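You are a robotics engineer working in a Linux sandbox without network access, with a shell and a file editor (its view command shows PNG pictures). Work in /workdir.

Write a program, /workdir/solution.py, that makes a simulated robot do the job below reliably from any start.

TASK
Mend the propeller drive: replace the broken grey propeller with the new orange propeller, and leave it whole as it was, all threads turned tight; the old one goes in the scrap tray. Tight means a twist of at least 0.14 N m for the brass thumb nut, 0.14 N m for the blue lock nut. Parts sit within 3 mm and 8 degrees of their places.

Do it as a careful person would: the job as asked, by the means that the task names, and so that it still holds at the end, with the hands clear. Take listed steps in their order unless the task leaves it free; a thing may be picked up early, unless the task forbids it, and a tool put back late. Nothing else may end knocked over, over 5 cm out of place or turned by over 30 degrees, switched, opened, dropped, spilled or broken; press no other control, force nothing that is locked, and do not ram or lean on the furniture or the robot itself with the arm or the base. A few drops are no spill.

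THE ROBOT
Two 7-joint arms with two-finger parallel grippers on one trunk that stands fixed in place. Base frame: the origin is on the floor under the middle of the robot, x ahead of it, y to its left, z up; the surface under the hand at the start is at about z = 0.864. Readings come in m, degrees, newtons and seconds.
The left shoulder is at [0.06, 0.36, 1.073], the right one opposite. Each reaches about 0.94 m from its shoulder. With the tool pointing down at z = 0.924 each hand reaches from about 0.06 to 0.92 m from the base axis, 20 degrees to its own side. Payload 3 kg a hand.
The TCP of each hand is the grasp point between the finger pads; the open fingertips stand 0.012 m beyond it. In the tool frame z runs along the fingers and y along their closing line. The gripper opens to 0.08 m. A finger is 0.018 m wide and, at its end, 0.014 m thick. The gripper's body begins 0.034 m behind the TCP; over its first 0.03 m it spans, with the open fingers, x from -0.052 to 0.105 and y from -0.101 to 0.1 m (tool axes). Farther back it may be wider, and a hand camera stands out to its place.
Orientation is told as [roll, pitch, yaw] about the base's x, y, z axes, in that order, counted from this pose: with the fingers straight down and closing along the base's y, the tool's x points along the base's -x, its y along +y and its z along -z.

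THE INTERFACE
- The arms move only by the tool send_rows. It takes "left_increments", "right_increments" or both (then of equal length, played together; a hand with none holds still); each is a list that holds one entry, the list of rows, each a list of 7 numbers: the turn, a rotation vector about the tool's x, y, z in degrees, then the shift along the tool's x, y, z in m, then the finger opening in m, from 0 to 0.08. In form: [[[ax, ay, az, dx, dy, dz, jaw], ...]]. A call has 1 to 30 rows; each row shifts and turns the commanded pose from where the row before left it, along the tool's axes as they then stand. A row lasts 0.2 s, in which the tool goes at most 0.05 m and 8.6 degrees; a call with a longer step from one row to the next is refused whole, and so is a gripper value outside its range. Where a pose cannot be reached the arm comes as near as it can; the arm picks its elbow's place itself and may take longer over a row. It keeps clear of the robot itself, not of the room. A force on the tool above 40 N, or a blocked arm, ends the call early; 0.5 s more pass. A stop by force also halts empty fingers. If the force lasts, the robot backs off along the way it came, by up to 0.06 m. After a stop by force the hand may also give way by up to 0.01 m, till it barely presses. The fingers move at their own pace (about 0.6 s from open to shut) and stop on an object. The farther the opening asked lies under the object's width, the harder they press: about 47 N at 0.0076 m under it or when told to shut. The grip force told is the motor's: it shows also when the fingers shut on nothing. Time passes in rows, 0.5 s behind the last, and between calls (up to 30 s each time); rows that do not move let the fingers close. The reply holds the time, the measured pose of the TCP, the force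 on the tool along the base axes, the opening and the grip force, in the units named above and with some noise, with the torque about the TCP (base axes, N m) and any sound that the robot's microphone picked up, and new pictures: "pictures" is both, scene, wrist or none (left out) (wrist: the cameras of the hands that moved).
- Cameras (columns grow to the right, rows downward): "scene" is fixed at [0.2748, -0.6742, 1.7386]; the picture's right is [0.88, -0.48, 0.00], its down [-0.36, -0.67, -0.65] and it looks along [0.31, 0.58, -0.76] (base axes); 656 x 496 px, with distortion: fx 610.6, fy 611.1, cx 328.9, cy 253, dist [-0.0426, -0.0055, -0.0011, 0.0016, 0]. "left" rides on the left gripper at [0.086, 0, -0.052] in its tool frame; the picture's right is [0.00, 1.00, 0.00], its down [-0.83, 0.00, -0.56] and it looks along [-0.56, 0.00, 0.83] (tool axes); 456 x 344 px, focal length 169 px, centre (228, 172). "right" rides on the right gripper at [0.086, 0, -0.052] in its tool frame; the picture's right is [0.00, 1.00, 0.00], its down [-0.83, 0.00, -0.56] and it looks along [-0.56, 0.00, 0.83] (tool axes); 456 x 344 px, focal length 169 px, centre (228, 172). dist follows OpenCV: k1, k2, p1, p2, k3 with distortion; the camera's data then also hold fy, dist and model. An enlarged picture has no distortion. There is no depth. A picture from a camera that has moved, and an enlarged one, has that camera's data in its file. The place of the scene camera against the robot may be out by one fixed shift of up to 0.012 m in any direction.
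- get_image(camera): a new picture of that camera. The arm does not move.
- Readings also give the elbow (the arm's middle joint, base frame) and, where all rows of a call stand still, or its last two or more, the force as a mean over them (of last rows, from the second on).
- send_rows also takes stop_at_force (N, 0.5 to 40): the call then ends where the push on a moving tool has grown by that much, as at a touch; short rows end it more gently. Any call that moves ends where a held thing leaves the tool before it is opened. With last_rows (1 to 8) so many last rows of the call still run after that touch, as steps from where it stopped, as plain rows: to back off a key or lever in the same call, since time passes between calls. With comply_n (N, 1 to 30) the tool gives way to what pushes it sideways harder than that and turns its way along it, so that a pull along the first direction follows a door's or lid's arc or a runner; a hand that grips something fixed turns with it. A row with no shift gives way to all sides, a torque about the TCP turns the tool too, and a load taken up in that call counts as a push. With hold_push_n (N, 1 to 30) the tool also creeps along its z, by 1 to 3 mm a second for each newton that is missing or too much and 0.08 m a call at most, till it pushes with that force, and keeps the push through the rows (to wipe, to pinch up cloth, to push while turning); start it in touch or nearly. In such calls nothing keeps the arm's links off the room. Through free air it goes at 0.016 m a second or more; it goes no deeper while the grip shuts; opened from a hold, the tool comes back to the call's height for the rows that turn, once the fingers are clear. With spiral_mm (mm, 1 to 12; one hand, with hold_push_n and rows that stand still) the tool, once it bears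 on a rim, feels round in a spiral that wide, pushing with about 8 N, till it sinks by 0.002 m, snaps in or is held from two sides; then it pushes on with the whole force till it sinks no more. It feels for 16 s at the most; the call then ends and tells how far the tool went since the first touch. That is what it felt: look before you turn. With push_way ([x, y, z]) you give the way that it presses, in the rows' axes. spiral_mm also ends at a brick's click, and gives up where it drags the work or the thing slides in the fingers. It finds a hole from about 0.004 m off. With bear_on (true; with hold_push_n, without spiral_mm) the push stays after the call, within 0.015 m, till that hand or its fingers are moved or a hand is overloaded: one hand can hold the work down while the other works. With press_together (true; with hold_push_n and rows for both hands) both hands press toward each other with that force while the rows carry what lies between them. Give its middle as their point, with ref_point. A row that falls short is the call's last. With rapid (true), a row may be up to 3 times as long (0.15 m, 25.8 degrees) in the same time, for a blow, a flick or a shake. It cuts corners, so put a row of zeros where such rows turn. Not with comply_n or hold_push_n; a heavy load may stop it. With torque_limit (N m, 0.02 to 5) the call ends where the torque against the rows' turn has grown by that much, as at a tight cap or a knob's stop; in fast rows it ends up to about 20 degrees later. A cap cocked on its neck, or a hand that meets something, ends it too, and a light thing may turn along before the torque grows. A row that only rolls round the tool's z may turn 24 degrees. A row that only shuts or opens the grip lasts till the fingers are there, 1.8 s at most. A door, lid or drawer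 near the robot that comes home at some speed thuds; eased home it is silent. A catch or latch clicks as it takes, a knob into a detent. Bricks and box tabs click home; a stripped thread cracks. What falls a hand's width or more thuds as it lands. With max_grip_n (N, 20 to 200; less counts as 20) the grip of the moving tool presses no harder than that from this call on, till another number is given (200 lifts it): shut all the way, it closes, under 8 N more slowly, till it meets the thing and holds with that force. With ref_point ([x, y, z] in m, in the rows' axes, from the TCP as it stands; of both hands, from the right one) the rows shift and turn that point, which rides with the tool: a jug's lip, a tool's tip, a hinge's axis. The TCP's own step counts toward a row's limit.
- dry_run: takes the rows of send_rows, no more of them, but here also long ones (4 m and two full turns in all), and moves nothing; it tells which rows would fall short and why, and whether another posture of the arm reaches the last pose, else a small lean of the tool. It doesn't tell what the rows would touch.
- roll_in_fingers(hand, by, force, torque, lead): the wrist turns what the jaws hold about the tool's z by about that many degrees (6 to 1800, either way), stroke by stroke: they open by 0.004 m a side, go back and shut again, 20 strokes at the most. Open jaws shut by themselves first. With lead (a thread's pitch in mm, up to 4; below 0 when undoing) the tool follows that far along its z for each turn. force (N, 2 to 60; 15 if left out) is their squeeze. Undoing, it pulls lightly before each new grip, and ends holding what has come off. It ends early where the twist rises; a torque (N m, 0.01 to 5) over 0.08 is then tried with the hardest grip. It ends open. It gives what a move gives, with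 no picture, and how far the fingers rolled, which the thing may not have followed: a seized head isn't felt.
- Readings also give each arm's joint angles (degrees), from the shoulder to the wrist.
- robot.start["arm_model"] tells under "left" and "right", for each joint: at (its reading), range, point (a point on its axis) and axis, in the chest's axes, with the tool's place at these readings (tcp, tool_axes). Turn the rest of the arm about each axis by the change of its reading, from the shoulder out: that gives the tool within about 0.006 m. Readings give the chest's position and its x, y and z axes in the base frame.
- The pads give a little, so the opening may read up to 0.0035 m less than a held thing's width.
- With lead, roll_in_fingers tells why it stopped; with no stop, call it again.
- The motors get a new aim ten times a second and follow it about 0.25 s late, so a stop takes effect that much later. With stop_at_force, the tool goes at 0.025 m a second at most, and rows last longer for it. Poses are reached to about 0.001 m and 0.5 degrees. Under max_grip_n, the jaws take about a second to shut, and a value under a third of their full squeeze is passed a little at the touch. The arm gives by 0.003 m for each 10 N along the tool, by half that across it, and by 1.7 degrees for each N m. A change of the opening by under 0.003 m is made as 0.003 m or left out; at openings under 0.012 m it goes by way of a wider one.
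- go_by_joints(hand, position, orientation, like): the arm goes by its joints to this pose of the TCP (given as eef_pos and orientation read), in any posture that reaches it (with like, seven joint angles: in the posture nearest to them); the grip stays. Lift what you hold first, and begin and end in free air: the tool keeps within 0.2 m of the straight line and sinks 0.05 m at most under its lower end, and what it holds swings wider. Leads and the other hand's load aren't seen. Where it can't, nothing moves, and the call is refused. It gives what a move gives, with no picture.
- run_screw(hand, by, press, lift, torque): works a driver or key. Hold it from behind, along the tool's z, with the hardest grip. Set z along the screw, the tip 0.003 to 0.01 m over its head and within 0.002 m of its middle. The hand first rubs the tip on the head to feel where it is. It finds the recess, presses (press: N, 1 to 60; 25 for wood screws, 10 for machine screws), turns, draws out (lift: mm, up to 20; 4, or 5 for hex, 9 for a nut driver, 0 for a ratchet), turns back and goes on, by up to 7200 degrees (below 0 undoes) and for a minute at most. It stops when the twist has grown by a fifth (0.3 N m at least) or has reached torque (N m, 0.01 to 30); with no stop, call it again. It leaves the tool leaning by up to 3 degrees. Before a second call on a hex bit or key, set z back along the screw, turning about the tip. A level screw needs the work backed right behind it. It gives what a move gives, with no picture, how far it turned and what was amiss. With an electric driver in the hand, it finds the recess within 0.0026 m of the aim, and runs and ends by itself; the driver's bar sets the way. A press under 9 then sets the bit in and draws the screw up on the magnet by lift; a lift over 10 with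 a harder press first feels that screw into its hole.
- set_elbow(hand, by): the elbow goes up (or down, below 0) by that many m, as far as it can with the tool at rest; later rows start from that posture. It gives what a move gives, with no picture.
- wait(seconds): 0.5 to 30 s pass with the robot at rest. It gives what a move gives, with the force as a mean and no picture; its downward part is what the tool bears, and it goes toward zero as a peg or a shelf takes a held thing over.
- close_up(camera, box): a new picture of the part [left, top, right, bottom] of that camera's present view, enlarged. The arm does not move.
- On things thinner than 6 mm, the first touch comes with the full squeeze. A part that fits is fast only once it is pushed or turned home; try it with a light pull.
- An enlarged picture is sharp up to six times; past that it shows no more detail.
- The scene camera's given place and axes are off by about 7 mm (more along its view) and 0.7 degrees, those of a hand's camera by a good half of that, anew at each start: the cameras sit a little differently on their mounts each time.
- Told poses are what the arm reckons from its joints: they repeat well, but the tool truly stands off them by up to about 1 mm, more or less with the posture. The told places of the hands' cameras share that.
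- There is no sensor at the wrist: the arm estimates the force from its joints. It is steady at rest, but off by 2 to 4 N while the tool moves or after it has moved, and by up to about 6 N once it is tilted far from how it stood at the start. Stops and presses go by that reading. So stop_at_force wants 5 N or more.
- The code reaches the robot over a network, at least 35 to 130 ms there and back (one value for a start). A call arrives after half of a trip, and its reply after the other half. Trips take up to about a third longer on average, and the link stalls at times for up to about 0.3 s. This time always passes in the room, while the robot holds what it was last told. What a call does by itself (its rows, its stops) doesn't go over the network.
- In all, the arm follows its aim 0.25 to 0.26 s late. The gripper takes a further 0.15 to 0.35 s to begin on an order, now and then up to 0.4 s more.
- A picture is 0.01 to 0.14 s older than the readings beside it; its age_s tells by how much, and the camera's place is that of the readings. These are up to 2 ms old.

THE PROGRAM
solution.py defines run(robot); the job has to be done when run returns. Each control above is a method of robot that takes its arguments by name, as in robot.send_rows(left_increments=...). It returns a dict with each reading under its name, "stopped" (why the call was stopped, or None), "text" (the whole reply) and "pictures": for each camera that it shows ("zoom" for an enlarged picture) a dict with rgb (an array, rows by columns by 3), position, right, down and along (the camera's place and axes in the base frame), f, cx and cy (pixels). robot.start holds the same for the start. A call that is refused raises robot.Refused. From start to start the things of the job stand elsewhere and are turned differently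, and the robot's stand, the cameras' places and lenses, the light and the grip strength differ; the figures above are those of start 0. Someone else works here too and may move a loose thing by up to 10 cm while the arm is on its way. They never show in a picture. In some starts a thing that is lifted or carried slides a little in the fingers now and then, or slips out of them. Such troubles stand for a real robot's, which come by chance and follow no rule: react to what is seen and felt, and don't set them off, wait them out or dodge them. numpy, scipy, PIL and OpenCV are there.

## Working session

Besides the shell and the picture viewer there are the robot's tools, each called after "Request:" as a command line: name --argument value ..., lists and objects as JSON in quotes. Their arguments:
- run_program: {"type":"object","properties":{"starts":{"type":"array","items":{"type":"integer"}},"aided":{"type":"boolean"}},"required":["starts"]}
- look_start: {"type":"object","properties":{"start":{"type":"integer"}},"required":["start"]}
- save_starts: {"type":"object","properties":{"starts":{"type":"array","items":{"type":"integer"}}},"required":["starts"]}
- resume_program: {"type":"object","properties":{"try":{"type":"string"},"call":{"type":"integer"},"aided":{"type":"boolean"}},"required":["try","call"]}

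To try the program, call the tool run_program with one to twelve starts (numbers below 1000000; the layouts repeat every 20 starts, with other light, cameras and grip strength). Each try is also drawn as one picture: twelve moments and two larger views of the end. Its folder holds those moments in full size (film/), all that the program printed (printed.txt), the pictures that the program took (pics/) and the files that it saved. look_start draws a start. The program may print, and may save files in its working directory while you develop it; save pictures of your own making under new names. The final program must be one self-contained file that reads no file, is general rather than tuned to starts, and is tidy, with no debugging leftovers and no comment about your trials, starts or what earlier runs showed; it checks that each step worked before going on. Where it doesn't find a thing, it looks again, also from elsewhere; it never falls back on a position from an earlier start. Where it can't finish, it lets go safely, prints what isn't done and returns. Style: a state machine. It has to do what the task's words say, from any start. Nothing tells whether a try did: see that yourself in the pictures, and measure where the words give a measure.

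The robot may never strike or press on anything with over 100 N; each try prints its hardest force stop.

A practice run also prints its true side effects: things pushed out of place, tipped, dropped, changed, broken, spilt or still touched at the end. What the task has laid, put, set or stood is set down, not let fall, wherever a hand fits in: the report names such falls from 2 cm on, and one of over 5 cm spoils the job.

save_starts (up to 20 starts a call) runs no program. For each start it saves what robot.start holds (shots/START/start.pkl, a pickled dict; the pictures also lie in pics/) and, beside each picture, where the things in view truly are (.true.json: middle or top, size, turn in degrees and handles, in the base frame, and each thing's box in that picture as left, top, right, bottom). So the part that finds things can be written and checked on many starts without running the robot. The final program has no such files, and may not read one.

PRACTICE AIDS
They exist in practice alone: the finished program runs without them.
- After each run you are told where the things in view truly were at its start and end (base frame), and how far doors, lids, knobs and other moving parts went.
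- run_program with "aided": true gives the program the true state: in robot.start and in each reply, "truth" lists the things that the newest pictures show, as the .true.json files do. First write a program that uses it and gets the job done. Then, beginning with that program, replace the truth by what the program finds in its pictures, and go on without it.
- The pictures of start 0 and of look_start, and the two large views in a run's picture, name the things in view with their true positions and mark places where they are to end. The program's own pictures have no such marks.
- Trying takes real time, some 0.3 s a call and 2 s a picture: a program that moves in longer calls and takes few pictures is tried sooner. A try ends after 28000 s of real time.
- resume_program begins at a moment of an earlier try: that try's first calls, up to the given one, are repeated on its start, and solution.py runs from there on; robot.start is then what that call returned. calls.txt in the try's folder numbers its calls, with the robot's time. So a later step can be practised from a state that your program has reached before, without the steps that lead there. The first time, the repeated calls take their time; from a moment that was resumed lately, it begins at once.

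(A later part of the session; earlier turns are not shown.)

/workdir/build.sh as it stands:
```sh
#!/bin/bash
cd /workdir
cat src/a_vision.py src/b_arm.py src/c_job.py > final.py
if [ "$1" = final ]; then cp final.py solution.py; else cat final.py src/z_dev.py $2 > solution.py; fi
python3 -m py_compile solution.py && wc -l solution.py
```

Request:
run_program --starts '[32,33,34,35,36,37,38,39]' --aided true

```text
start 32: the program ran to its end; ended at 831 s after 467 calls; force stops 0; side effects: none; picture: runs/027_start32/film.png
truly, at the start (base frame, m): new orange propeller middle [0.63, -0.33, 0.89], turned -90.0 degrees; spinner cone middle [0.675, -0.03, 1.013], turned -90.0 degrees; broken grey propeller middle [0.675, -0.012, 0.982], turned -90.0 degrees; scrap tray top [0.645, 0.31, 0.868], turned -90.0 degrees; propeller leaflet middle [0.8, -0.386, 0.997], turned -95.0 degrees
truly, at the end (base frame, m): new orange propeller middle [0.675, -0.031, 0.982], turned -90.0 degrees; propeller washer middle [0.675, -0.03, 0.991], turned -90.0 degrees; brass thumb nut middle [0.675, -0.03, 0.999], turned 50.0 degrees; blue lock nut middle [0.675, -0.03, 1.01], turned 52.0 degrees; spinner cone middle [0.675, -0.03, 1.013], turned -90.0 degrees; broken grey propeller middle [0.649, 0.326, 0.874], turned -89.0 degrees; scrap tray top [0.645, 0.31, 0.868], turned -90.0 degrees; scrap tray middle [0.645, 0.31, 0.875], turned -90.0 degrees; propeller leaflet middle [0.8, -0.386, 0.997], turned -95.0 degrees
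truly, parts that move: upper right workbench drawer slides from 0 (shut) to 300 (open) mm: 0 at the start, 0 to 0 on the way, 0 at the end; lower right workbench drawer slides from 0 (shut) to 300 (open) mm: 0 at the start, 0 to 0 on the way, 0 at the end; vice jaw slides from 0 (shut) to 80 (open) mm: 0 at the start, 0 to 0 on the way, 0 at the end; upper left workbench drawer slides from 0 (shut) to 300 (open) mm: 0 at the start, 0 to 0 on the way, 0 at the end; lower left workbench drawer slides from 0 (shut) to 300 (open) mm: 0 at the start, 0 to 0 on the way, 0 at the end; vice handle turns from 0 (shut) to 7200 (open) degrees: 0 at the start, 0 to 0 on the way, 0 at the end
The propeller is replaced.

start 33: the program ran to its end; ended at 831 s after 479 calls; force stops 0; side effects: none; picture: runs/027_start33/film.png
truly, at the start (base frame, m): new orange propeller middle [0.63, -0.28, 0.89], turned -90.0 degrees; spinner cone middle [0.675, 0.02, 1.013], turned -90.0 degrees; broken grey propeller middle [0.675, 0.039, 0.982], turned -90.0 degrees; scrap tray top [0.645, 0.36, 0.868], turned -90.0 degrees
truly, at the end (base frame, m): new orange propeller middle [0.675, 0.02, 0.982], turned -90.0 degrees; propeller washer middle [0.675, 0.02, 0.991], turned -106.0 degrees; brass thumb nut middle [0.675, 0.02, 0.999], turned 44.0 degrees; blue lock nut middle [0.675, 0.02, 1.01], turned 52.0 degrees; spinner cone middle [0.675, 0.02, 1.013], turned -91.0 degrees; broken grey propeller middle [0.645, 0.38, 0.874], turned -89.0 degrees; scrap tray top [0.645, 0.36, 0.868], turned -90.0 degrees; scrap tray middle [0.645, 0.36, 0.875], turned -90.0 degrees; propeller leaflet middle [0.806, -0.35, 0.997], turned -95.0 degrees
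truly, parts that move: upper right workbench drawer slides from 0 (shut) to 300 (open) mm: 0 at the start, 0 to 0 on the way, 0 at the end; lower right workbench drawer slides from 0 (shut) to 300 (open) mm: 0 at the start, 0 to 0 on the way, 0 at the end; vice jaw slides from 0 (shut) to 80 (open) mm: 0 at the start, 0 to 0 on the way, 0 at the end; upper left workbench drawer slides from 0 (shut) to 300 (open) mm: 0 at the start, 0 to 0 on the way, 0 at the end; lower left workbench drawer slides from 0 (shut) to 300 (open) mm: 0 at the start, 0 to 0 on the way, 0 at the end; vice handle turns from 0 (shut) to 7200 (open) degrees: 0 at the start, 0 to 0 on the way, 0 at the end
The propeller is replaced.

start 34: the program ran to its end; ended at 851 s after 489 calls; force stops 0; side effects: none; picture: runs/027_start34/film.png
truly, at the start (base frame, m): new orange propeller middle [0.63, -0.28, 0.89], turned -90.0 degrees; spinner cone middle [0.675, 0.02, 1.013], turned -90.0 degrees; broken grey propeller middle [0.675, 0.039, 0.982], turned -90.0 degrees; scrap tray top [0.645, 0.36, 0.868], turned -90.0 degrees
truly, at the end (base frame, m): new orange propeller middle [0.675, 0.02, 0.982], turned -90.0 degrees; propeller washer middle [0.675, 0.02, 0.991], turned -99.0 degrees; brass thumb nut middle [0.675, 0.02, 0.999], turned 50.0 degrees; blue lock nut middle [0.675, 0.02, 1.01], turned 51.0 degrees; spinner cone middle [0.675, 0.02, 1.013], turned -90.0 degrees; broken grey propeller middle [0.643, 0.381, 0.874], turned -89.0 degrees; scrap tray top [0.645, 0.36, 0.868], turned -90.0 degrees; scrap tray middle [0.645, 0.36, 0.875], turned -90.0 degrees; propeller leaflet middle [0.793, -0.328, 0.997], turned -99.0 degrees
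truly, parts that move: upper right workbench drawer slides from 0 (shut) to 300 (open) mm: 0 at the start, 0 to 0 on the way, 0 at the end; lower right workbench drawer slides from 0 (shut) to 300 (open) mm: 0 at the start, 0 to 0 on the way, 0 at the end; vice jaw slides from 0 (shut) to 80 (open) mm: 0 at the start, 0 to 0 on the way, 0 at the end; upper left workbench drawer slides from 0 (shut) to 300 (open) mm: 0 at the start, 0 to 0 on the way, 0 at the end; lower left workbench drawer slides from 0 (shut) to 300 (open) mm: 0 at the start, 0 to 0 on the way, 0 at the end; vice handle turns from 0 (shut) to 7200 (open) degrees: 0 at the start, 0 to 0 on the way, 0 at the end
PICK_UP: the fingers missed the washer
The propeller is replaced.

start 35: the program ran to its end; ended at 811 s after 484 calls; force stops 0; side effects: none; picture: runs/027_start35/film.png
truly, at the start (base frame, m): new orange propeller middle [0.63, -0.28, 0.89], turned -90.0 degrees; spinner cone middle [0.675, 0.02, 1.013], turned -90.0 degrees; broken grey propeller middle [0.675, 0.038, 0.982], turned -90.0 degrees; scrap tray top [0.645, 0.36, 0.868], turned -90.0 degrees; scrap tray middle [0.645, 0.36, 0.875], turned -90.0 degrees
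truly, at the end (base frame, m): new orange propeller middle [0.675, 0.02, 0.982], turned -90.0 degrees; propeller washer middle [0.675, 0.019, 0.991], turned -90.0 degrees; brass thumb nut middle [0.675, 0.02, 0.999], turned 49.0 degrees; blue lock nut middle [0.675, 0.02, 1.01], turned 49.0 degrees; spinner cone middle [0.675, 0.02, 1.013], turned -91.0 degrees; broken grey propeller middle [0.645, 0.379, 0.874], turned -90.0 degrees; scrap tray top [0.645, 0.36, 0.868], turned -90.0 degrees; scrap tray middle [0.645, 0.36, 0.875], turned -90.0 degrees; propeller leaflet middle [0.777, -0.329, 0.997], turned -93.0 degrees
truly, parts that move: upper right workbench drawer slides from 0 (shut) to 300 (open) mm: 0 at the start, 0 to 0 on the way, 0 at the end; lower right workbench drawer slides from 0 (shut) to 300 (open) mm: 0 at the start, 0 to 0 on the way, 0 at the end; vice jaw slides from 0 (shut) to 80 (open) mm: 0 at the start, 0 to 0 on the way, 0 at the end; upper left workbench drawer slides from 0 (shut) to 300 (open) mm: 0 at the start, 0 to 0 on the way, 0 at the end; vice handle turns from 0 (shut) to 7200 (open) degrees: 0 at the start, 0 to 0 on the way, 0 at the end; lower left workbench drawer slides from 0 (shut) to 300 (open) mm: 0 at the start, 0 to 0 on the way, 0 at the end
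The propeller is replaced.

start 36: the program ran to its end; ended at 825 s after 485 calls; force stops 0; side effects: none; picture: runs/027_start36/film.png
truly, at the start (base frame, m): new orange propeller middle [0.63, -0.28, 0.89], turned -90.0 degrees; spinner cone middle [0.675, 0.02, 1.013], turned -90.0 degrees; broken grey propeller middle [0.675, 0.039, 0.982], turned -90.0 degrees; scrap tray top [0.645, 0.36, 0.868], turned -90.0 degrees
truly, at the end (base frame, m): new orange propeller middle [0.675, 0.02, 0.982], turned -90.0 degrees; propeller washer middle [0.676, 0.02, 0.991], turned -90.0 degrees; brass thumb nut middle [0.675, 0.02, 0.999], turned 64.0 degrees; blue lock nut middle [0.675, 0.02, 1.01], turned 49.0 degrees; spinner cone middle [0.675, 0.02, 1.013], turned -88.0 degrees; broken grey propeller middle [0.647, 0.382, 0.874], turned -90.0 degrees; scrap tray top [0.645, 0.36, 0.868], turned -90.0 degrees; scrap tray middle [0.645, 0.36, 0.875], turned -90.0 degrees; propeller leaflet middle [0.823, -0.322, 0.997], turned -93.0 degrees
truly, parts that move: upper right workbench drawer slides from 0 (shut) to 300 (open) mm: 0 at the start, 0 to 0 on the way, 0 at the end; lower right workbench drawer slides from 0 (shut) to 300 (open) mm: 0 at the start, 0 to 0 on the way, 0 at the end; vice jaw slides from 0 (shut) to 80 (open) mm: 0 at the start, 0 to 0 on the way, 0 at the end; upper left workbench drawer slides from 0 (shut) to 300 (open) mm: 0 at the start, 0 to 0 on the way, 0 at the end; vice handle turns from 0 (shut) to 7200 (open) degrees: 0 at the start, 0 to 0 on the way, 0 at the end; lower left workbench drawer slides from 0 (shut) to 300 (open) mm: 0 at the start, 0 to 0 on the way, 0 at the end
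PICK_UP: the fingers missed the brass thumb nut
The propeller is replaced.

start 37: the program ran to its end; ended at 923 s after 530 calls; force stops 0; side effects: none; picture: runs/027_start37/film.png
truly, at the start (base frame, m): new orange propeller middle [0.63, -0.33, 0.89], turned -90.0 degrees; spinner cone middle [0.675, -0.03, 1.013], turned -90.0 degrees; broken grey propeller middle [0.675, -0.011, 0.982], turned -90.0 degrees; scrap tray top [0.645, 0.31, 0.868], turned -90.0 degrees; scrap tray middle [0.645, 0.31, 0.875], turned -90.0 degrees
truly, at the end (base frame, m): new orange propeller middle [0.675, -0.03, 0.982], turned -89.0 degrees; propeller washer middle [0.675, -0.03, 0.991], turned -84.0 degrees; brass thumb nut middle [0.728, 0.069, 0.878], turned 69.0 degrees; blue lock nut middle [0.764, 0.403, 0.869], turned 52.0 degrees; spinner cone middle [0.669, 0.612, 0.901], turned -90.0 degrees; broken grey propeller middle [0.645, 0.326, 0.874], turned -90.0 degrees; scrap tray top [0.645, 0.31, 0.868], turned -90.0 degrees; scrap tray middle [0.645, 0.31, 0.875], turned -90.0 degrees; propeller leaflet middle [0.814, -0.36, 0.997], turned -89.0 degrees
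truly, parts that move: upper right workbench drawer slides from 0 (shut) to 300 (open) mm: 0 at the start, 0 to 0 on the way, 0 at the end; lower right workbench drawer slides from 0 (shut) to 300 (open) mm: 0 at the start, 0 to 0 on the way, 0 at the end; vice jaw slides from 0 (shut) to 80 (open) mm: 0 at the start, 0 to 0 on the way, 0 at the end; upper left workbench drawer slides from 0 (shut) to 300 (open) mm: 0 at the start, 0 to 0 on the way, 0 at the end; lower left workbench drawer slides from 0 (shut) to 300 (open) mm: 0 at the start, 0 to 0 on the way, 0 at the end; vice handle turns from 0 (shut) to 7200 (open) degrees: 0 at the start, 0 to 0 on the way, 0 at the end
PARK: the brass thumb nut slipped out of the fingers
PICK_UP: the hand met something on its way to the brass thumb nut
PICK_UP: the hand met something on its way to the brass thumb nut
PICK_UP: the left arm does not reach its aim
PICK_UP: the hand met something on its way to the brass thumb nut
PICK_UP: the hand met something on its way to the brass thumb nut
PICK_UP: the hand met something on its way to the brass thumb nut
PICK_UP: the left arm does not reach its aim
PICK_UP: the hand met something on its way to the brass thumb nut
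PICK_UP: the hand met something on its way to the brass thumb nut
Not done: fit the brass thumb nut; fit the blue lock nut; fit the spinner cone

start 38: the program ran to its end; ended at 1022 s after 593 calls; force stops 0; side effects: none; picture: runs/027_start38/film.png
truly, at the start (base frame, m): new orange propeller middle [0.63, -0.28, 0.89], turned -90.0 degrees; spinner cone middle [0.675, 0.02, 1.013], turned -90.0 degrees; broken grey propeller middle [0.675, 0.038, 0.982], turned -90.0 degrees; scrap tray top [0.645, 0.36, 0.868], turned -90.0 degrees; scrap tray middle [0.645, 0.36, 0.875], turned -90.0 degrees
truly, at the end (base frame, m): new orange propeller middle [0.675, 0.02, 0.982], turned -91.0 degrees; propeller washer middle [0.675, 0.02, 0.991], turned -88.0 degrees; brass thumb nut middle [0.675, 0.02, 0.999], turned 113.0 degrees; blue lock nut middle [0.675, 0.02, 1.01], turned 51.0 degrees; spinner cone middle [0.675, 0.02, 1.013], turned -90.0 degrees; broken grey propeller middle [0.644, 0.382, 0.874], turned -90.0 degrees; scrap tray top [0.645, 0.361, 0.868], turned -90.0 degrees; scrap tray middle [0.645, 0.361, 0.875], turned -90.0 degrees; propeller leaflet middle [0.814, -0.299, 0.997], turned -91.0 degrees
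truly, parts that move: upper right workbench drawer slides from 0 (shut) to 300 (open) mm: 0 at the start, 0 to 0 on the way, 0 at the end; lower right workbench drawer slides from 0 (shut) to 300 (open) mm: 0 at the start, 0 to 0 on the way, 0 at the end; vice jaw slides from 0 (shut) to 80 (open) mm: 0 at the start, 0 to 0 on the way, 0 at the end; upper left workbench drawer slides from 0 (shut) to 300 (open) mm: 0 at the start, 0 to 0 on the way, 0 at the end; vice handle turns from 0 (shut) to 7200 (open) degrees: 0 at the start, 0 to 0 on the way, 0 at the end; lower left workbench drawer slides from 0 (shut) to 300 (open) mm: 0 at the start, 0 to 0 on the way, 0 at the end
PARK: the brass thumb nut slipped out of the fingers
The brass thumb nut does not take hold: it is taken off to be fitted anew.
The propeller is replaced.

start 39: the program ran to its end; ended at 794 s after 475 calls; force stops 0; side effects: none; picture: runs/027_start39/film.png
truly, at the start (base frame, m): new orange propeller middle [0.63, -0.28, 0.89], turned -90.0 degrees; spinner cone middle [0.675, 0.02, 1.013], turned -90.0 degrees; broken grey propeller middle [0.675, 0.039, 0.982], turned -90.0 degrees; scrap tray top [0.645, 0.36, 0.868], turned -90.0 degrees; scrap tray middle [0.645, 0.36, 0.875], turned -90.0 degrees
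truly, at the end (base frame, m): new orange propeller middle [0.675, 0.02, 0.982], turned -90.0 degrees; propeller washer middle [0.675, 0.02, 0.991], turned -90.0 degrees; brass thumb nut middle [0.675, 0.02, 0.999], turned 50.0 degrees; blue lock nut middle [0.675, 0.02, 1.01], turned 49.0 degrees; spinner cone middle [0.675, 0.02, 1.013], turned -89.0 degrees; broken grey propeller middle [0.645, 0.381, 0.874], turned -91.0 degrees; scrap tray top [0.645, 0.36, 0.868], turned -90.0 degrees; scrap tray middle [0.645, 0.36, 0.875], turned -90.0 degrees; propeller leaflet middle [0.774, -0.323, 0.997], turned -93.0 degrees
truly, parts that move: upper right workbench drawer slides from 0 (shut) to 300 (open) mm: 0 at the start, 0 to 0 on the way, 0 at the end; lower right workbench drawer slides from 0 (shut) to 300 (open) mm: 0 at the start, 0 to 0 on the way, 0 at the end; vice jaw slides from 0 (shut) to 80 (open) mm: 0 at the start, 0 to 0 on the way, 0 at the end; upper left workbench drawer slides from 0 (shut) to 300 (open) mm: 0 at the start, 0 to 0 on the way, 0 at the end; vice handle turns from 0 (shut) to 7200 (open) degrees: 0 at the start, 0 to 0 on the way, 0 at the end; lower left workbench drawer slides from 0 (shut) to 300 (open) mm: 0 at the start, 0 to 0 on the way, 0 at the end
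The propeller is replaced.
```

```bash
cd /workdir && n=$(grep -n "STATE park brass" runs/027_start37/log.txt | head -1 | cut -d: -f1); sed -n "$((n-8)),$((n+40))p" runs/027_start37/log.txt | cut -c1-260; echo ======; n=$(grep -n "STATE park brass" runs/027_start38/log.txt | head -1 | cut -d: -f1); sed -n "$((n-8)),$((n+30))p" runs/027_start38/log.txt | cut -c1-260
```

```text
  #164 t266 send l n1 p[0.6758, -0.0294, 1.0149] o[-0.1, 0.0, 66.9] F[2.0, 0.4, -1.0] w0.0259 g47 J32/36/1/75/-1/69/100  
  #165 t270 send l n13 p[0.6753, -0.0296, 1.0145] o[-0.2, 0.2, 138.2] F[-0.3, -0.1, 1.1] w0.0339 g0 J0/46/48/74/-34/75/-173  
  #166 t270 send l n1 p[0.6754, -0.0297, 1.0145] o[-0.2, 0.1, 138.8] F[-0.4, 0.4, 0.5] w0.0339 g0 J0/46/48/74/-34/75/-173  
  #167 t272 send l n1 p[0.6756, -0.0295, 1.0145] o[-0.2, 0.1, 138.8] F[0.4, 1.0, 0.5] w0.0255 g47 J0/46/48/74/-34/75/-173 {'max_grip_n': 200} 
  #168 t274 send l n12 p[0.6755, -0.0292, 1.0152] o[0.0, 0.0, 66.5] F[0.3, 0.5, 0.0] w0.0255 g48 J32/36/1/75/-1/69/99  
  #169 t276 send l n2 p[0.6752, -0.0297, 1.0179] o[0.0, 0.0, 66.5] F[-0.6, 0.3, -1.1] w0.0255 g46 J32/36/1/75/-1/70/99  
  #170 t277 send l n3 p[0.6751, -0.0295, 1.0327] o[0.0, 0.0, 66.5] F[-1.0, 0.1, -1.1] w0.0255 g47 J32/35/1/73/-1/71/99  
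  #171 t278 send l n3 p[0.6752, -0.0293, 1.0534] o[0.0, 0.0, 66.5] F[-0.6, 0.5, -2.1] w0.0255 g47 J32/35/1/71/-1/74/99  
STATE park brass thumb nut call 171
     POSTURE [0.76  0.32  0.877] [67.  0.] room 0.027
  #172 t280 send l n13 p[0.7481, 0.1175, 1.0002] o[0.0, 0.1, 66.5] F[-0.1, 0.8, -0.6] w0.0000 g36 J19/37/1/76/-0/68/86  ['heard: thud', 'stopped in row 6 (left hand): the held thing left the tool; the commanded pose is now the measured one']
SETBACK the brass thumb nut slipped out of the fingers
STATE recover brass thumb nut call 172
  #173 t281 send l n1 p[0.7479, 0.117, 1.0003] o[0.0, 0.0, 66.5] F[-0.3, 0.4, -0.1] w0.0423 g0 J19/37/1/76/-0/68/86  
  #174 t282 send l n3 p[0.7475, 0.1174, 1.0819] o[0.0, 0.0, 66.5] F[0.3, 0.5, -1.0] w0.0423 g0 J19/35/0/67/-0/78/86  
  #175 t284 send r n1 p[0.5004, -0.3401, 1.2246] o[-0.1, 0.0, 0.1] F[-2.7, -0.8, 0.4] w0.0801 g0 J3/-21/-1/118/-0/83/3  
  #176 t285 send l n1 p[0.7476, 0.1174, 1.082] o[0.0, 0.0, 66.5] F[0.1, 0.4, -0.5] w0.0423 g0 J19/35/0/67/-0/78/86  
STATE search brass thumb nut call 176
  #177 t286 send l n3 p[0.7475, 0.1173, 1.144] o[0.0, 0.0, 66.5] F[0.1, -0.4, -0.8] w0.0423 g0 J19/37/0/54/-0/89/86  
  #178 t287 send l n3 p[0.7475, 0.1174, 1.1443] o[0.0, 0.1, -0.4] F[1.5, 0.4, -0.7] w0.0801 g0 J14/37/9/54/-6/89/21  
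  #179 t288 send l n2 p[0.6895, 0.1171, 1.1441] o[0.0, 0.0, 0.1] F[0.5, 0.2, 0.9] w0.0801 g0 J13/22/10/78/-4/80/23  
  #180 close_up left p010_search_brass
        TRUE washer [0.675, -0.03, 0.991] -90.0 0
        TRUE brass [0.728, 0.069, 0.878] 69.0 90
     LOCATE ring[-0.05 -0.75] [0.7348 0.0727 0.864 ] ang 0.0 col 0.56 edge 0.24
  #181 close_up left p011_search_brass
     LOCATE ring[-0.05 -0.75] [0.7292 0.071  0.864 ] ang 0.0 col 0.75 edge 0.21
     LYING [0.728  0.0701 0.864 ] ang 340.1 col 0.83 edge 0.56 -> True True
STATE next_step brass thumb nut call 181
STATE take_off washer call 181
  #182 t293 send l n4 p[0.6898, 0.117, 1.1437] o[0.1, 0.2, -90.4] F[-0.3, -0.5, -0.1] w0.0161 g0 J5/23/21/78/-8/81/-65  
  #183 t294 send l n4 p[0.6755, -0.0301, 1.0828] o[0.1, 0.3, -89.8] F[0.9, 0.2, 1.3] w0.0161 g0 J18/37/22/66/-13/80/-51  
  #184 t295 send l n1 p[0.6755, -0.0299, 1.0824] o[0.1, 0.1, -89.9] F[0.8, -0.6, 1.3] w0.0161 g0 J18/36/22/67/-13/79/-52  
  #185 t296 send l n4 p[0.6759, -0.03, 1.0141] o[0.1, 0.2, -89.9] F[-0.1, -1.0, 1.8] w0.0161 g0 J17/38/21/74/-14/70/-51  
  #186 t298 send l n8 p[0.6753, -0.0297, 1.0059] o[0.1, 0.1, -89.9] F[0.8, 0.5, 2.8] w0.0161 g0 J17/38/21/75/-14/69/-50 {'stop_at_force': 5} ['stopped in row 7 (left hand): TOUCH']
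  #187 t300 send l n4 p[0.6752, -0.0299, 1.0059] o[0.1, 0.1, -89.9] F[0.3, 0.4, 2.6] w0.0161 g0 J17/38/21/75/-14/69/-50 {'stop_at_force': 5} ['stopped in row 2 (left hand): TOUCH']
     TOP washer 0.9939 seated None shaft [ 0.6756 -0.0297  0.976 ]
  #188 t301 send l n1 p[0.6751, -0.0298, 1.009] o[0.1, 0.1, -89.9] F[0.6, 0.0, 0.0] w0.0430 g0 J17/38/21/75/-14/70/-51  
  #189 t302 send l n1 p[0.6751, -0.0298, 1.0089] o[0.1, 0.1, -89.9] F[0.7, -0.3, 0.1] w0.0430 g0 J17/38/21/75/-14/70/-51  
  #190 t302 send l n1 p[0.6754, -0.03, 1.0021] o[0.1, 0.1, -89.9] F[1.1, -0.6, 1.8] w0.0430 g0 J17/38/21/76/-14/69/-50  
  #191 t304 send l n1 p[0.6755, -0.0298, 1.0022] o[-0.2, -0.1, -89.9] F[0.7, -1.0, 0.4] w0.0255 g47 J17/38/21/76/-14/69/-51 {'max_grip_n': 200} 
  #192 t305 send l n3 p[0.6753, -0.0295, 1.0166] o[-0.2, -0.2, -89.9] F[0.3, 0.0, -1.7] w0.0255 g47 J17/38/22/74/-13/71/-51  
  #193 t307 send l n4 p[0.6753, -0.0294, 1.0531] o[-0.2, -0.2, -89.9] F[0.0, 0.6, -0.3] w0.0255 g47 J18/37/22/71/-13/75/-51  
STATE park washer call 193
     POSTURE [0.76  0.24  0.877] [-90.   0.] room 0.027
  #194 t310 send l n11 p[0.7597, 0.24, 0.8932] o[0.0, -0.3, -89.6] F[-0.2, -0.2, 0.6] w0.0255 g47 J-3/41/16/87/-13/54/-73  
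  #195 t312 send l n14 p[0.7598, 0.2399, 0.8782] o[0.0, -0.3, -89.6] F[-0.1, -1.3, 1.5] w0.0255 g47 J-3/42/16/87/-13/53/-73 {'stop_at_force': 5} ['stopped in row 9 (left hand): TOUCH']
  #196 t314 send l n7 p[0.7599, 0.2398, 0.8782] o[0.0, -0.3, -89.6] F[-0.2, -1.4, 1.3] w0.0255 g47 J-3/42/16/87/-13/53/-73 {'stop_at_force': 5} ['stopped in row 3 (left hand): TOUCH']
  #197 t315 send l n1 p[0.76, 0.2398, 0.8782] o[0.0, -0.3, -89.6] F[0.0, -1.4, 1.3] w0.0423 g0 J-3/42/16/87/-13/53/-73  
======
  #164 t262 send l n1 p[0.6744, 0.0205, 1.0137] o[-0.1, 0.0, 70.2] F[3.3, -2.3, -3.4] w0.0259 g41 J29/30/-0/84/0/66/99  
  #165 t266 send l n13 p[0.6741, 0.0203, 1.0137] o[0.0, 0.2, 141.6] F[0.2, -0.2, -1.5] w0.0338 g0 J-5/38/45/83/-28/70/-174  
  #166 t266 send l n1 p[0.6742, 0.0203, 1.0137] o[0.0, 0.2, 142.0] F[0.3, -0.5, -1.2] w0.0338 g0 J-5/38/45/83/-28/70/-174  
  #167 t268 send l n1 p[0.6744, 0.0206, 1.0137] o[0.0, 0.2, 142.0] F[0.7, 0.1, -1.1] w0.0254 g41 J-5/38/45/83/-28/70/-174 {'max_grip_n': 200} 
  #168 t270 send l n12 p[0.6741, 0.0205, 1.0147] o[0.0, -0.1, 70.0] F[0.9, 0.0, -0.7] w0.0254 g41 J29/30/0/84/-0/66/99  
  #169 t272 send l n2 p[0.6743, 0.0204, 1.0177] o[-0.1, -0.1, 69.8] F[0.7, -0.5, -1.4] w0.0254 g41 J29/30/0/84/-0/66/99  
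  #170 t273 send l n3 p[0.6742, 0.0204, 1.0318] o[0.0, -0.1, 69.8] F[0.7, -2.0, -1.7] w0.0254 g41 J29/29/0/83/-0/68/99  
  #171 t274 send l n3 p[0.6742, 0.0205, 1.0531] o[0.0, -0.1, 69.8] F[-0.1, -2.1, -1.2] w0.0254 g41 J29/29/0/81/-0/70/99  
STATE park brass thumb nut call 171
     POSTURE [0.76  0.372 0.877] [70.  0.] room 0.021
  #172 t276 send l n13 p[0.7572, 0.2022, 0.9711] o[0.0, 0.0, 69.8] F[-1.4, -2.2, 0.1] w0.0000 g32 J16/35/-4/83/2/62/81  ['heard: thud', 'stopped in row 7 (left hand): the held thing left the tool; the commanded pose is now the measured one']
        TRUE tray [0.645, 0.361, 0.875] -90.0 0
SETBACK the brass thumb nut slipped out of the fingers
STATE recover brass thumb nut call 172
  #173 t277 send l n1 p[0.7572, 0.2017, 0.9711] o[0.0, -0.1, 69.8] F[-1.3, -2.1, 0.0] w0.0422 g0 J16/35/-4/83/2/62/81  
  #174 t278 send l n4 p[0.7571, 0.2021, 1.082] o[0.0, -0.1, 69.8] F[-0.2, -0.8, -0.8] w0.0422 g0 J16/31/-4/73/2/76/82  
  #175 t279 send r n1 p[0.4993, -0.3393, 1.2246] o[0.1, 0.0, 0.2] F[0.4, -0.1, 2.2] w0.0800 g0 J7/-22/-4/119/-1/83/4  
  #176 t280 send l n1 p[0.757, 0.202, 1.0818] o[0.0, -0.1, 69.8] F[-0.3, -0.9, -0.6] w0.0422 g0 J16/31/-4/73/2/76/82  
STATE search brass thumb nut call 176
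  #177 t281 send l n3 p[0.7568, 0.2022, 1.1433] o[0.0, -0.1, 69.8] F[0.9, 0.4, -1.4] w0.0422 g0 J15/32/-4/62/2/86/82  
  #178 t282 send l n3 p[0.7573, 0.2025, 1.1436] o[0.1, 0.0, -0.5] F[-1.7, -0.6, -2.8] w0.0800 g0 J9/32/6/62/-3/86/14  
  #179 t284 send l n2 p[0.6912, 0.2015, 1.1437] o[0.1, -0.1, 0.1] F[-0.4, -0.9, 0.5] w0.0800 g0 J9/17/6/86/-2/78/15  
  #180 close_up left p010_search_brass
        TRUE washer [0.675, 0.02, 0.991] -90.0 0
        TRUE brass [0.863, 0.251, 0.878] 18.0 90
     LOCATE ring[-0.05 -0.75] [0.6821 0.0736 0.864 ] ang 0.0 col 0.20 edge 0.15
     LOCATE ring[-0.05 -0.75] [0.8971 0.3866 0.864 ] ang 0.0 col 0.15 edge 0.12
     LOCATE ring[-0.05 -0.75] [0.854  0.2407 0.864 ] ang 0.0 col 0.19 edge 0.09
  #181 close_up left p011_search_brass
     LOCATE ring[-0.05 -0.75] [0.672  0.2315 0.868 ] ang 0.0 col -0.00 edge 0.18
     LYING [0.6682 0.2244 0.868 ] ang 90.6 col -0.00 edge 0.43 -> False False
  #182 close_up left p012_search_brass
     LOCATE ring[-0.05 -0.75] [0.6134 0.3002 0.868 ] ang 0.0 col 0.00 edge 0.13
     LYING [0.6264 0.3169 0.868 ] ang 164.3 col 0.00 edge 0.44 -> False False
  #183 close_up left p013_search_brass
     LOCATE ring[-0.05 -0.75] [0.6719 0.3453 0.868 ] ang 0.0 col 0.00 edge 0.10
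     LYING [0.678  0.3526 0.868 ] ang -0.9 col 0.00 edge 0.22 -> False False
  #184 close_up left p014_search_brass
     LOCATE ring[-0.05 -0.75] [0.6725 0.4026 0.868 ] ang 0.0 col 0.00 edge 0.13
```

```bash
cd /workdir && n=$(grep -n "STATE pick_up brass" runs/027_start37/log.txt | head -1 | cut -d: -f1); sed -n "$((n)),\$p" runs/027_start37/log.txt | grep -v "LOCATE" | cut -c1-230 | head -90
```

```text
STATE pick_up brass thumb nut call 288
  #289 t467 send l n3 p[0.6757, -0.0292, 1.0819] o[0.1, 0.0, -89.8] F[0.4, -0.1, -1.2] w0.0157 g0 J24/35/13/67/-8/78/-54  
        TRUE washer [0.675, -0.03, 0.991] -90.0 0
  #290 t468 send l n2 p[0.6759, -0.0293, 1.0821] o[0.1, 0.1, -117.7] F[0.0, 0.5, 0.3] w0.0427 g0 J21/36/17/67/-10/79/-81  
  #291 t470 send l n3 p[0.7286, 0.0704, 1.0826] o[0.1, 0.1, -117.7] F[-0.8, 0.0, 0.0] w0.0427 g0 J13/36/16/67/-9/79/-90  
  #292 close_up left p018_pick_up_brass
     LYING [0.7288 0.0691 0.864 ] ang 339.1 col 0.65 edge 0.70 -> True True
     POSTURE [0.729 0.069 0.882] [-201.    0.] room -0.032
  #293 t475 send l n4 p[0.7279, 0.0697, 1.0831] o[-0.2, -0.1, 158.6] F[0.4, 0.6, -1.1] w0.0465 g0 J5/38/28/66/-17/80/-170  
  #294 t475 send l n1 p[0.7289, 0.0695, 1.0823] o[-0.2, -0.2, 159.1] F[-0.8, 0.8, -1.3] w0.0465 g0 J6/38/28/66/-17/80/-170  
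  #295 t482 send l n29 p[0.7297, 0.0697, 0.951] o[-0.1, -0.2, 159.2] F[0.2, -0.2, 0.0] w0.0465 g0 J4/43/27/78/-20/64/-167 {'stop_at_force': 5} ['stopped in row 29 (left hand): TOUCH']
        TRUE washer [0.675, -0.031, 0.991] -90.0 0
  #296 t483 send l n2 p[0.7301, 0.0705, 0.9497] o[0.1, -0.2, 159.2] F[2.0, 1.4, -1.2] w0.0465 g0 J4/43/27/78/-20/64/-168 {'stop_at_force': 5} ['stopped in row 2 (left hand): TOUCH']
        TRUE washer [0.675, -0.031, 0.992] -90.0 1
  #297 t484 send l n2 p[0.7299, 0.0704, 0.9452] o[0.4, -0.2, 159.3] F[2.5, 3.6, 0.6] w0.0465 g0 J4/43/27/78/-20/64/-168 {'stop_at_force': 5} ['stopped in row 2 (left hand): TOUCH']
        TRUE washer [0.675, -0.031, 0.991] -90.0 0
  #298 t485 send l n1 p[0.73, 0.0701, 0.9445] o[0.8, -0.1, 159.3] F[1.8, 3.1, 4.1] w0.0465 g0 J4/43/27/78/-19/63/-168 {'stop_at_force': 5} 
SETBACK the hand met something on its way to the brass thumb nut
STATE recover brass thumb nut call 298
  #299 t486 send l n1 p[0.73, 0.0701, 0.9444] o[0.8, -0.1, 159.3] F[2.1, 3.7, 4.0] w0.0465 g0 J4/43/27/78/-19/63/-168  
  #300 t488 send l n5 p[0.729, 0.0694, 1.0817] o[0.0, -0.1, 159.1] F[-0.7, 0.4, -1.6] w0.0465 g0 J5/38/29/66/-17/80/-170  
        TRUE washer [0.675, -0.03, 0.991] -90.0 0
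  #301 t488 send l n1 p[0.729, 0.069, 1.1024] o[0.0, -0.1, 159.1] F[0.6, 0.9, -0.9] w0.0465 g0 J6/38/29/63/-17/83/-170  
  #302 t491 send l n9 p[0.7292, 0.0695, 1.1026] o[0.1, 0.1, 0.6] F[-0.2, -0.2, -0.2] w0.0465 g0 J24/35/-0/63/0/82/24  
  #303 t494 send l n8 p[0.5009, 0.3386, 1.225] o[0.1, 0.1, 0.0] F[-0.8, 1.2, 0.9] w0.0465 g0 J12/-22/-8/118/-3/83/5  
  #304 t494 send r n1 p[0.5004, -0.34, 1.224] o[0.1, 0.1, 0.2] F[-1.4, -0.9, 1.0] w0.0437 g0 J36/-24/-27/118/-11/84/12  
  #305 t496 send l n1 p[0.5, 0.3397, 1.2249] o[0.1, 0.1, 0.0] F[-0.9, 0.6, 0.8] w0.0465 g0 J12/-22/-8/118/-3/83/5  
  #306 t498 send l n4 p[0.4999, 0.3396, 1.2245] o[0.0, 0.1, -90.1] F[-0.1, -0.1, -0.7] w0.0157 g0 J28/-23/-20/118/-8/84/-80  
  #307 t500 send l n10 p[0.6753, -0.0301, 1.0822] o[-0.1, 0.2, -89.5] F[0.5, 1.0, 0.2] w0.0157 g0 J38/35/-9/66/5/79/-60  
  #308 t501 send l n1 p[0.6755, -0.03, 1.0822] o[0.0, 0.1, -89.5] F[0.3, 0.7, -0.1] w0.0157 g0 J38/35/-9/67/5/79/-60  
  #309 t508 send l n30 p[0.6757, -0.0297, 1.0232] o[0.0, 0.1, -89.5] F[-0.3, -0.5, 0.5] w0.0157 g0 J38/36/-8/74/5/71/-60 {'stop_at_force': 5} 
  #310 t510 send l n7 p[0.6756, -0.0297, 1.0097] o[0.0, 0.1, -89.5] F[0.4, -1.0, 1.6] w0.0157 g0 J38/36/-8/75/5/69/-60 {'stop_at_force': 5} 
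     TOP brass thumb nut 0.9977 seated 1.0052 shaft [ 0.6756 -0.0297  0.976 ]
STATE search brass thumb nut call 310
  #311 t511 send l n5 p[0.6751, -0.0297, 1.1435] o[0.0, 0.1, -89.5] F[-0.6, 0.0, 0.9] w0.0157 g0 J36/37/-7/55/4/89/-59  
  #312 t513 send l n4 p[0.6761, -0.0292, 1.1439] o[-0.2, 0.0, 0.8] F[0.9, 0.0, -0.7] w0.0801 g0 J44/38/-21/55/13/89/28  
  #313 t514 send l n3 p[0.6903, 0.0696, 1.1439] o[-0.2, 0.0, 0.1] F[-0.2, -0.9, 0.6] w0.0801 g0 J41/28/-23/71/11/83/19  
  #314 close_up left p019_search_brass
  #315 close_up left p020_search_brass
     LYING [0.7279 0.07   0.864 ] ang 159.2 col 0.54 edge 0.55 -> True True
STATE pick_up brass thumb nut call 315
  #316 t518 send l n5 p[0.6905, 0.0691, 1.1441] o[-0.4, -0.1, -118.0] F[-0.3, -1.1, 1.4] w0.0430 g0 J30/27/-7/70/3/83/-95  
  #317 t520 send l n2 p[0.7281, 0.0704, 1.0832] o[-0.1, 0.0, -117.6] F[-0.8, 0.2, 0.3] w0.0430 g0 J28/35/-7/67/4/79/-96  
  #318 close_up left p021_pick_up_brass
     LYING [0.7289 0.0692 0.864 ] ang 339.2 col 0.65 edge 0.70 -> True True
     POSTURE [0.729 0.069 0.882] [-21.   0.] room -0.032
  #319 t524 send l n5 p[0.7283, 0.0699, 1.082] o[0.2, 0.2, -20.6] F[0.3, -0.7, -0.4] w0.0469 g0 J38/37/-22/66/13/80/-3  
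  #320 t525 send l n1 p[0.7289, 0.0692, 1.0822] o[0.2, 0.0, -21.0] F[0.1, -0.1, -0.2] w0.0469 g0 J38/37/-22/66/13/80/-3  
  #321 t531 send l n29 p[0.7294, 0.0698, 0.9511] o[0.1, 0.1, -20.9] F[-0.6, 0.4, -0.3] w0.0469 g0 J39/41/-22/78/16/63/-5 {'stop_at_force': 5} ['stopped in row 29 (left hand): TOUCH']
        TRUE washer [0.675, -0.031, 0.991] -89.0 0
  #322 t533 send l n2 p[0.7298, 0.0699, 0.947] o[-0.1, 0.1, -20.9] F[0.6, 0.7, 1.2] w0.0469 g0 J39/42/-21/78/16/63/-6 {'stop_at_force': 5} ['stopped in row 2 (left hand): TOUCH']
        TRUE washer [0.675, -0.031, 0.991] -90.0 0
  #323 t533 send l n1 p[0.7297, 0.0697, 0.9462] o[-0.7, 0.0, -20.9] F[1.8, 1.1, 5.0] w0.0469 g0 J39/42/-21/78/16/63/-6 {'stop_at_force': 5} 
SETBACK the hand met something on its way to the brass thumb nut
STATE recover brass thumb nut call 323
  #324 t534 send l n1 p[0.7296, 0.0697, 0.946] o[-0.8, 0.0, -20.9] F[1.9, 1.0, 5.2] w0.0469 g0 J38/42/-21/78/16/63/-6  
  #325 t536 send l n5 p[0.7295, 0.0697, 1.0826] o[0.2, 0.0, -20.9] F[0.6, -0.6, -2.5] w0.0469 g0 J37/37/-21/66/12/80/-3  
  #326 t537 send l n1 p[0.7292, 0.0691, 1.1026] o[0.2, 0.0, -21.0] F[1.2, -0.2, -2.6] w0.0469 g0 J37/37/-21/63/12/82/-3  
  #327 t538 send l n1 p[0.729, 0.0689, 1.1031] o[0.1, 0.0, 0.2] F[0.5, 0.8, -0.5] w0.0469 g0 J38/37/-24/63/14/83/18  
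  #328 t540 send l n8 p[0.5015, 0.338, 1.2246] o[0.1, 0.0, -0.1] F[0.7, 0.8, -0.7] w0.0469 g0 J40/-25/-30/118/-12/84/14  
  #329 t544 go_b l n0 p[0.5, 0.3396, 1.2242] o[0.1, -0.2, -0.3] F[0.7, 0.3, 0.6] w0.0469 g0 J-8/-22/9/119/3/83/-0 {'hand': 'left', 'position': [0.5, 0.34, 1.224], 'orientation': [0, 0, 0], 'like': [8.46, -3.16, 4.83, 88.73, 0.29, 
  #330 t544 send r n1 p[0.5002, -0.3399, 1.224] o[0.1, 0.1, 0.2] F[-0.9, -0.2, 1.2] w0.0437 g0 J36/-24/-27/118/-11/84/12  
  #331 t545 send l n1 p[0.5003, 0.3401, 1.224] o[-0.1, 0.1, 0.1] F[0.0, 0.1, 0.4] w0.0469 g0 J-8/-22/9/118/3/83/-0  
  #332 t546 send l n4 p[0.4998, 0.3396, 1.2241] o[-0.3, 0.0, -89.7] F[-0.8, -1.5, -0.1] w0.0161 g0 J6/-21/-3/118/-1/83/-86  
  #333 t549 send l n10 p[0.6766, -0.0287, 1.0819] o[-0.4, 0.0, -89.6] F[1.3, -0.6, -0.1] w0.0161 g0 J24/36/12/66/-7/79/-54  
  #334 t550 send l n1 p[0.6766, -0.0285, 1.0817] o[-0.3, -0.1, -89.7] F[0.9, -0.7, 0.3] w0.0161 g0 J24/36/12/66/-7/79/-54  
  #335 t557 send l n30 p[0.677, -0.0283, 1.0233] o[0.1, -0.1, -89.6] F[0.9, -0.5, 0.0] w0.0161 g0 J24/36/12/74/-7/70/-54 {'stop_at_force': 5} 
  #336 t559 send l n7 p[0.6769, -0.0284, 1.0095] o[0.1, -0.1, -89.6] F[0.0, 0.1, 1.4] w0.0161 g0 J24/37/12/75/-8/69/-54 {'stop_at_force': 5} 
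     TOP brass thumb nut 0.9975 seated 1.0052 shaft [ 0.6756 -0.0297  0.976 ]
STATE search brass thumb nut call 336
  #337 t560 send l n5 p[0.6766, -0.0279, 1.1441] o[0.1, -0.1, -89.7] F[-0.5, -0.1, 0.1] w0.0161 g0 J25/37/12/55/-7/89/-54  
  #338 t562 send l n4 p[0.6767, -0.0286, 1.1439] o[-0.2, -0.2, 0.7] F[-0.9, 1.0, 0.1] w0.0794 g0 J32/36/0/55/0/88/33  
  #339 t563 send l n3 p[0.6898, 0.07, 1.1444] o[-0.4, -0.2, 0.1] F[-0.3, 0.0, -0.1] w0.0794 g0 J26/26/-1/72/1/82/24  
  #340 close_up left p022_search_brass
  #341 close_up left p023_search_brass
     LYING [0.728 0.07  0.864] ang 340.4 col 0.47 edge 0.47 -> False True
  #342 close_up left p024_search_brass
     LYING [0.7281 0.0699 0.864 ] ang 339.6 col 0.48 edge 0.48 -> False True
  #343 close_up left p025_search_brass
     LYING [ 0.7133 -0.125   0.864 ] ang 171.5 col 0.51 edge 0.38 -> False True
  #344 t575 send l n8 p[0.6901, 0.0695, 1.1441] o[0.0, 0.4, 179.8] F[0.4, -0.2, 0.2] w0.0794 g0 J8/28/23/71/-11/83/-150  
  #345 t576 send l n1 p[0.6903, 0.0699, 1.1441] o[0.0, 0.3, -179.6] F[0.5, -0.2, -0.2] w0.0794 g0 J8/28/23/71/-11/83/-149  
  #346 close_up left p026_search_brass
  #347 close_up left p027_search_brass
     LYING [0.7289 0.0688 0.864 ] ang 339.7 col 0.75 edge 0.66 -> True True
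STATE pick_up brass thumb nut call 347
  #348 t580 send l n3 p[0.6904, 0.0704, 1.1436] o[0.0, 0.0, -117.8] F[-0.4, -0.1, 0.1] w0.0427 g0 J14/27/15/71/-7/83/-90  
  #349 t581 send l n2 p[0.7292, 0.0685, 1.0826] o[0.0, 0.0, -118.1] F[0.2, 1.4, -0.8] w0.0427 g0 J14/36/14/66/-8/79/-91  
  #350 close_up left p028_pick_up_brass
     LYING [0.7288 0.0693 0.864 ] ang 158.9 col 0.64 edge 0.70 -> True True
```

```bash
cd /workdir && cat t9.py; cat mkx.py; cat ed.py; n=$(grep -n "STATE pick_up brass" runs/027_start38/log.txt | head -1 | cut -d: -f1); grep -n "STATE\|TRUE brass\|POSTURE\|SETBACK\|TOP" runs/027_start38/log.txt | sed -n 18,120p | cut -c1-150
```

```text
import sys,pickle,base64,numpy as np
src=open('solution.py').read().replace("open('log.txt', 'w')","open('/dev/null','w')"); exec(src)
class R: start={}; Refused=Exception
def show(run,call,state,target):
    sn=pickle.load(open(f'runs/{run}/states.pkl','rb')); key=[k for k in sorted(sn) if k[1]==state][call]
    job=restore(R(),base64.b64encode(sn[key]),0); job.bad_spots=[]
    arm=job.arm; part=job.part
    t=at(arm.shaft,job.over_tip()) if state=='mount' else job.choose_spot()+(part.hang+part.clearance-.004)*UP if state=='park' else at(job.tray.place,0.91)
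    arm.arrive=lambda target,yaw,via: print(part.name,state,'yaw %.0f'%arm.yaw,' '.join('(%.3f %.3f %.3f)'%tuple(p) for p in [arm.aim,*via,target]))
    job.carry(t,arm.yaw)
for k in range(4): show('023_start20',k,'park',None)
show('023_start20',0,'scrap',None)
for k in range(5): show('023_start20',k,'mount',None)
sn=pickle.load(open('runs/023_start20/states.pkl','rb')); key=[k for k in sorted(sn) if k[1]=='mount'][4]
job=restore(R(),base64.b64encode(sn[key]),0)
print([(p.name,p.place,p.angle) for p in (*job.kept,*job.propellers)], job.tray)
b=job.bench.bare; cv2.imwrite('v.png',cv2.resize(np.clip(128+b*2000,0,255).astype(np.uint8)[::-1,::-1],None,fx=2.5,fy=2.5))
import sys, pickle, base64, subprocess
# mkx.py run call state < body   (body uses job, robot)
run, call, state = sys.argv[1], int(sys.argv[2]), sys.argv[3]
snaps = pickle.load(open(f'runs/{run}/states.pkl','rb'))
blob = base64.b64encode(snaps[call, state]).decode()
body = sys.stdin.read()
open('tmp/x.py','w').write(f"\ndef run(robot):\n    job = restore(robot, '{blob}', {call})\n    try:\n" + ''.join('        '+l+'\n' for l in body.splitlines()) + "    except Exception: log(traceback.format_exc()); raise\n    finally: pickle.dump(SNAPS, open('states.pkl', 'wb'))\n")
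subprocess.run(['./build.sh','dev','tmp/x.py'])
def sub(path, pairs):
    s=open(path).read()
    for a,b in pairs:
        assert s.count(a)==1,(s.count(a),a)
        s=s.replace(a,b)
    open(path,'w').write(s)
def between(path, a, b, new):
    s=open(path).read(); assert s.count(a)==1,(s.count(a),a); i=s.index(a); j=s.index(b,i)
    open(path,'w').write(s[:i]+new+s[j:])
216:SETBACK the brass thumb nut slipped out of the fingers
217:STATE recover brass thumb nut call 172
222:STATE search brass thumb nut call 176
228:        TRUE brass [0.863, 0.251, 0.878] 18.0 90
278:STATE next_step brass thumb nut call 198
279:STATE take_off washer call 198
286:     TOP washer 0.9931 seated None shaft [0.6747 0.0206 0.976 ]
293:STATE park washer call 210
294:     POSTURE [0.756 0.288 0.877] [-91.   0.] room 0.024
306:STATE next_step washer call 219
307:STATE take_off old propeller call 219
318:     TOP old propeller 0.9881 seated None shaft [0.6747 0.0206 0.976 ]
328:STATE scrap old propeller call 234
342:STATE next_step old propeller call 243
356:STATE pick_up new propeller call 256
366:     POSTURE [ 0.631 -0.281  0.9  ] [90.  0.] room 0.188
375:STATE mount new propeller call 269
393:STATE seat new propeller call 280
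404:     TOP new propeller 0.9880 seated None shaft [0.6747 0.0206 0.976 ]
405:STATE next_step new propeller call 290
406:STATE pick_up washer call 290
413:     POSTURE [0.757 0.288 0.877] [-91.   0.] room 0.023
426:STATE mount washer call 303
438:STATE seat washer call 309
445:     TOP washer 0.9930 seated 0.9931000000000001 shaft [0.6747 0.0206 0.976 ]
446:STATE next_step washer call 313
447:STATE pick_up brass thumb nut call 313
456:     POSTURE [0.865 0.252 0.882] [-71. -20.] room 0.011
463:        TRUE brass [0.865, 0.252, 0.877] 19.0 90
465:        TRUE brass [0.859, 0.272, 0.934] 19.0 90
466:STATE park brass thumb nut call 325
467:     POSTURE [0.756 0.292 0.877] [-90. -20.] room 0.009
469:        TRUE brass [0.858, 0.272, 1.047] 19.0 90
471:        TRUE brass [0.827, 0.277, 1.048] 24.0 110
473:        TRUE brass [0.828, 0.278, 1.048] 6.0 110
475:        TRUE brass [0.757, 0.294, 1.048] 6.0 110
477:        TRUE brass [0.757, 0.293, 1.048] 0.0 90
479:        TRUE brass [0.757, 0.293, 0.888] 0.0 90
481:        TRUE brass [0.757, 0.293, 0.877] 0.0 90
491:STATE pick_up brass thumb nut call 339
496:     POSTURE [0.753 0.293 0.882] [-90. -20.] room 0.009
503:        TRUE brass [0.753, 0.294, 0.877] -1.0 90
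505:        TRUE brass [0.754, 0.315, 0.933] -1.0 90
506:STATE park brass thumb nut call 348
507:     POSTURE [0.756 0.292 0.877] [90. 40.] room -0.005
509:        TRUE brass [0.753, 0.314, 1.048] -1.0 90
511:        TRUE brass [0.754, 0.316, 1.049] 4.0 110
513:        TRUE brass [0.753, 0.311, 1.046] -176.0 110
515:        TRUE brass [0.754, 0.312, 1.046] -175.0 110
517:        TRUE brass [0.757, 0.29, 1.046] -175.0 110
519:        TRUE brass [0.757, 0.286, 1.049] -167.0 150
521:        TRUE brass [0.757, 0.286, 0.889] -167.0 150
523:        TRUE brass [0.757, 0.286, 0.875] -167.0 150
526:        TRUE brass [0.757, 0.287, 0.869] -165.0 180
534:STATE pick_up brass thumb nut call 363
539:     POSTURE [0.758 0.287 0.877] [-91.   0.] room 0.023
544:        TRUE brass [0.757, 0.287, 0.87] -165.0 180
546:        TRUE brass [0.757, 0.287, 0.869] -165.0 180
549:        TRUE brass [0.758, 0.287, 0.87] -165.0 180
551:        TRUE brass [0.758, 0.287, 0.894] -165.0 180
552:STATE mount brass thumb nut call 373
554:        TRUE brass [0.675, 0.02, 1.046] -165.0 180
557:        TRUE brass [0.675, 0.02, 0.999] -165.0 180
562:        TRUE brass [0.675, 0.02, 0.998] -165.0 180
564:STATE seat brass thumb nut call 378
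570:     TOP brass thumb nut 1.0043 seated 1.0045 shaft [0.6747 0.0206 0.976 ]
577:        TRUE brass [0.675, 0.02, 0.999] -165.0 180
580:        TRUE brass [0.675, 0.02, 0.999] -93.0 180
582:        TRUE brass [0.675, 0.02, 0.998] -93.0 180
587:        TRUE brass [0.675, 0.02, 0.998] -153.0 180
590:STATE take_off brass thumb nut call 394
596:        TRUE brass [0.676, 0.02, 0.998] -153.0 180
597:     TOP brass thumb nut 1.0040 seated 1.0045 shaft [0.6747 0.0206 0.976 ]
606:        TRUE brass [0.675, 0.019, 0.999] -153.0 180
609:        TRUE brass [0.675, 0.019, 1.0] 135.0 179
611:        TRUE brass [0.675, 0.019, 1.003] 135.0 179
613:        TRUE brass [0.675, 0.019, 1.017] 135.0 179
615:        TRUE brass [0.674, 0.019, 1.046] 135.0 179
616:STATE turn_over brass thumb nut call 408
618:        TRUE brass [0.674, 0.019, 1.137] 135.0 179
620:        TRUE brass [0.674, 0.02, 1.136] -24.0 179
622:        TRUE brass [0.644, 0.221, 1.136] -25.0 179
624:        TRUE brass [0.645, 0.213, 1.143] 1.0 90
626:        TRUE brass [0.645, 0.213, 1.143] 0.0 90
630:        TRUE brass [0.645, 0.213, 1.144] 0.0 90
632:        TRUE brass [0.645, 0.213, 1.145] 0.0 90
634:        TRUE brass [0.645, 0.073, 1.144] 0.0 90
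638:        TRUE brass [0.645, 0.064, 1.136] 25.0 0
640:        TRUE brass [0.645, 0.065, 1.136] 25.0 0
642:        TRUE brass [0.644, 0.065, 1.136] 25.0 0
643:STATE mount brass thumb nut call 423
645:        TRUE brass [0.645, 0.065, 1.045] 25.0 0
647:        TRUE brass [0.644, 0.065, 1.045] 114.0 1
649:        TRUE brass [0.645, 0.065, 1.045] 114.0 1
651:        TRUE brass [0.675, 0.02, 1.045] 115.0 0
653:        TRUE brass [0.675, 0.02, 1.006] 114.0 0
657:STATE seat brass thumb nut call 431
667:     TOP brass thumb nut 1.0115 seated 1.0045 shaft [0.6747 0.0206 0.976 ]
674:        TRUE brass [0.675, 0.02, 1.005] -174.0 0
679:        TRUE brass [0.675, 0.02, 1.004] -102.0 0
683:        TRUE brass [0.675, 0.02, 1.004] -101.0 0
685:        TRUE brass [0.675, 0.02, 1.003] -29.0 0
690:        TRUE brass [0.675, 0.02, 1.002] 43.0 0
```

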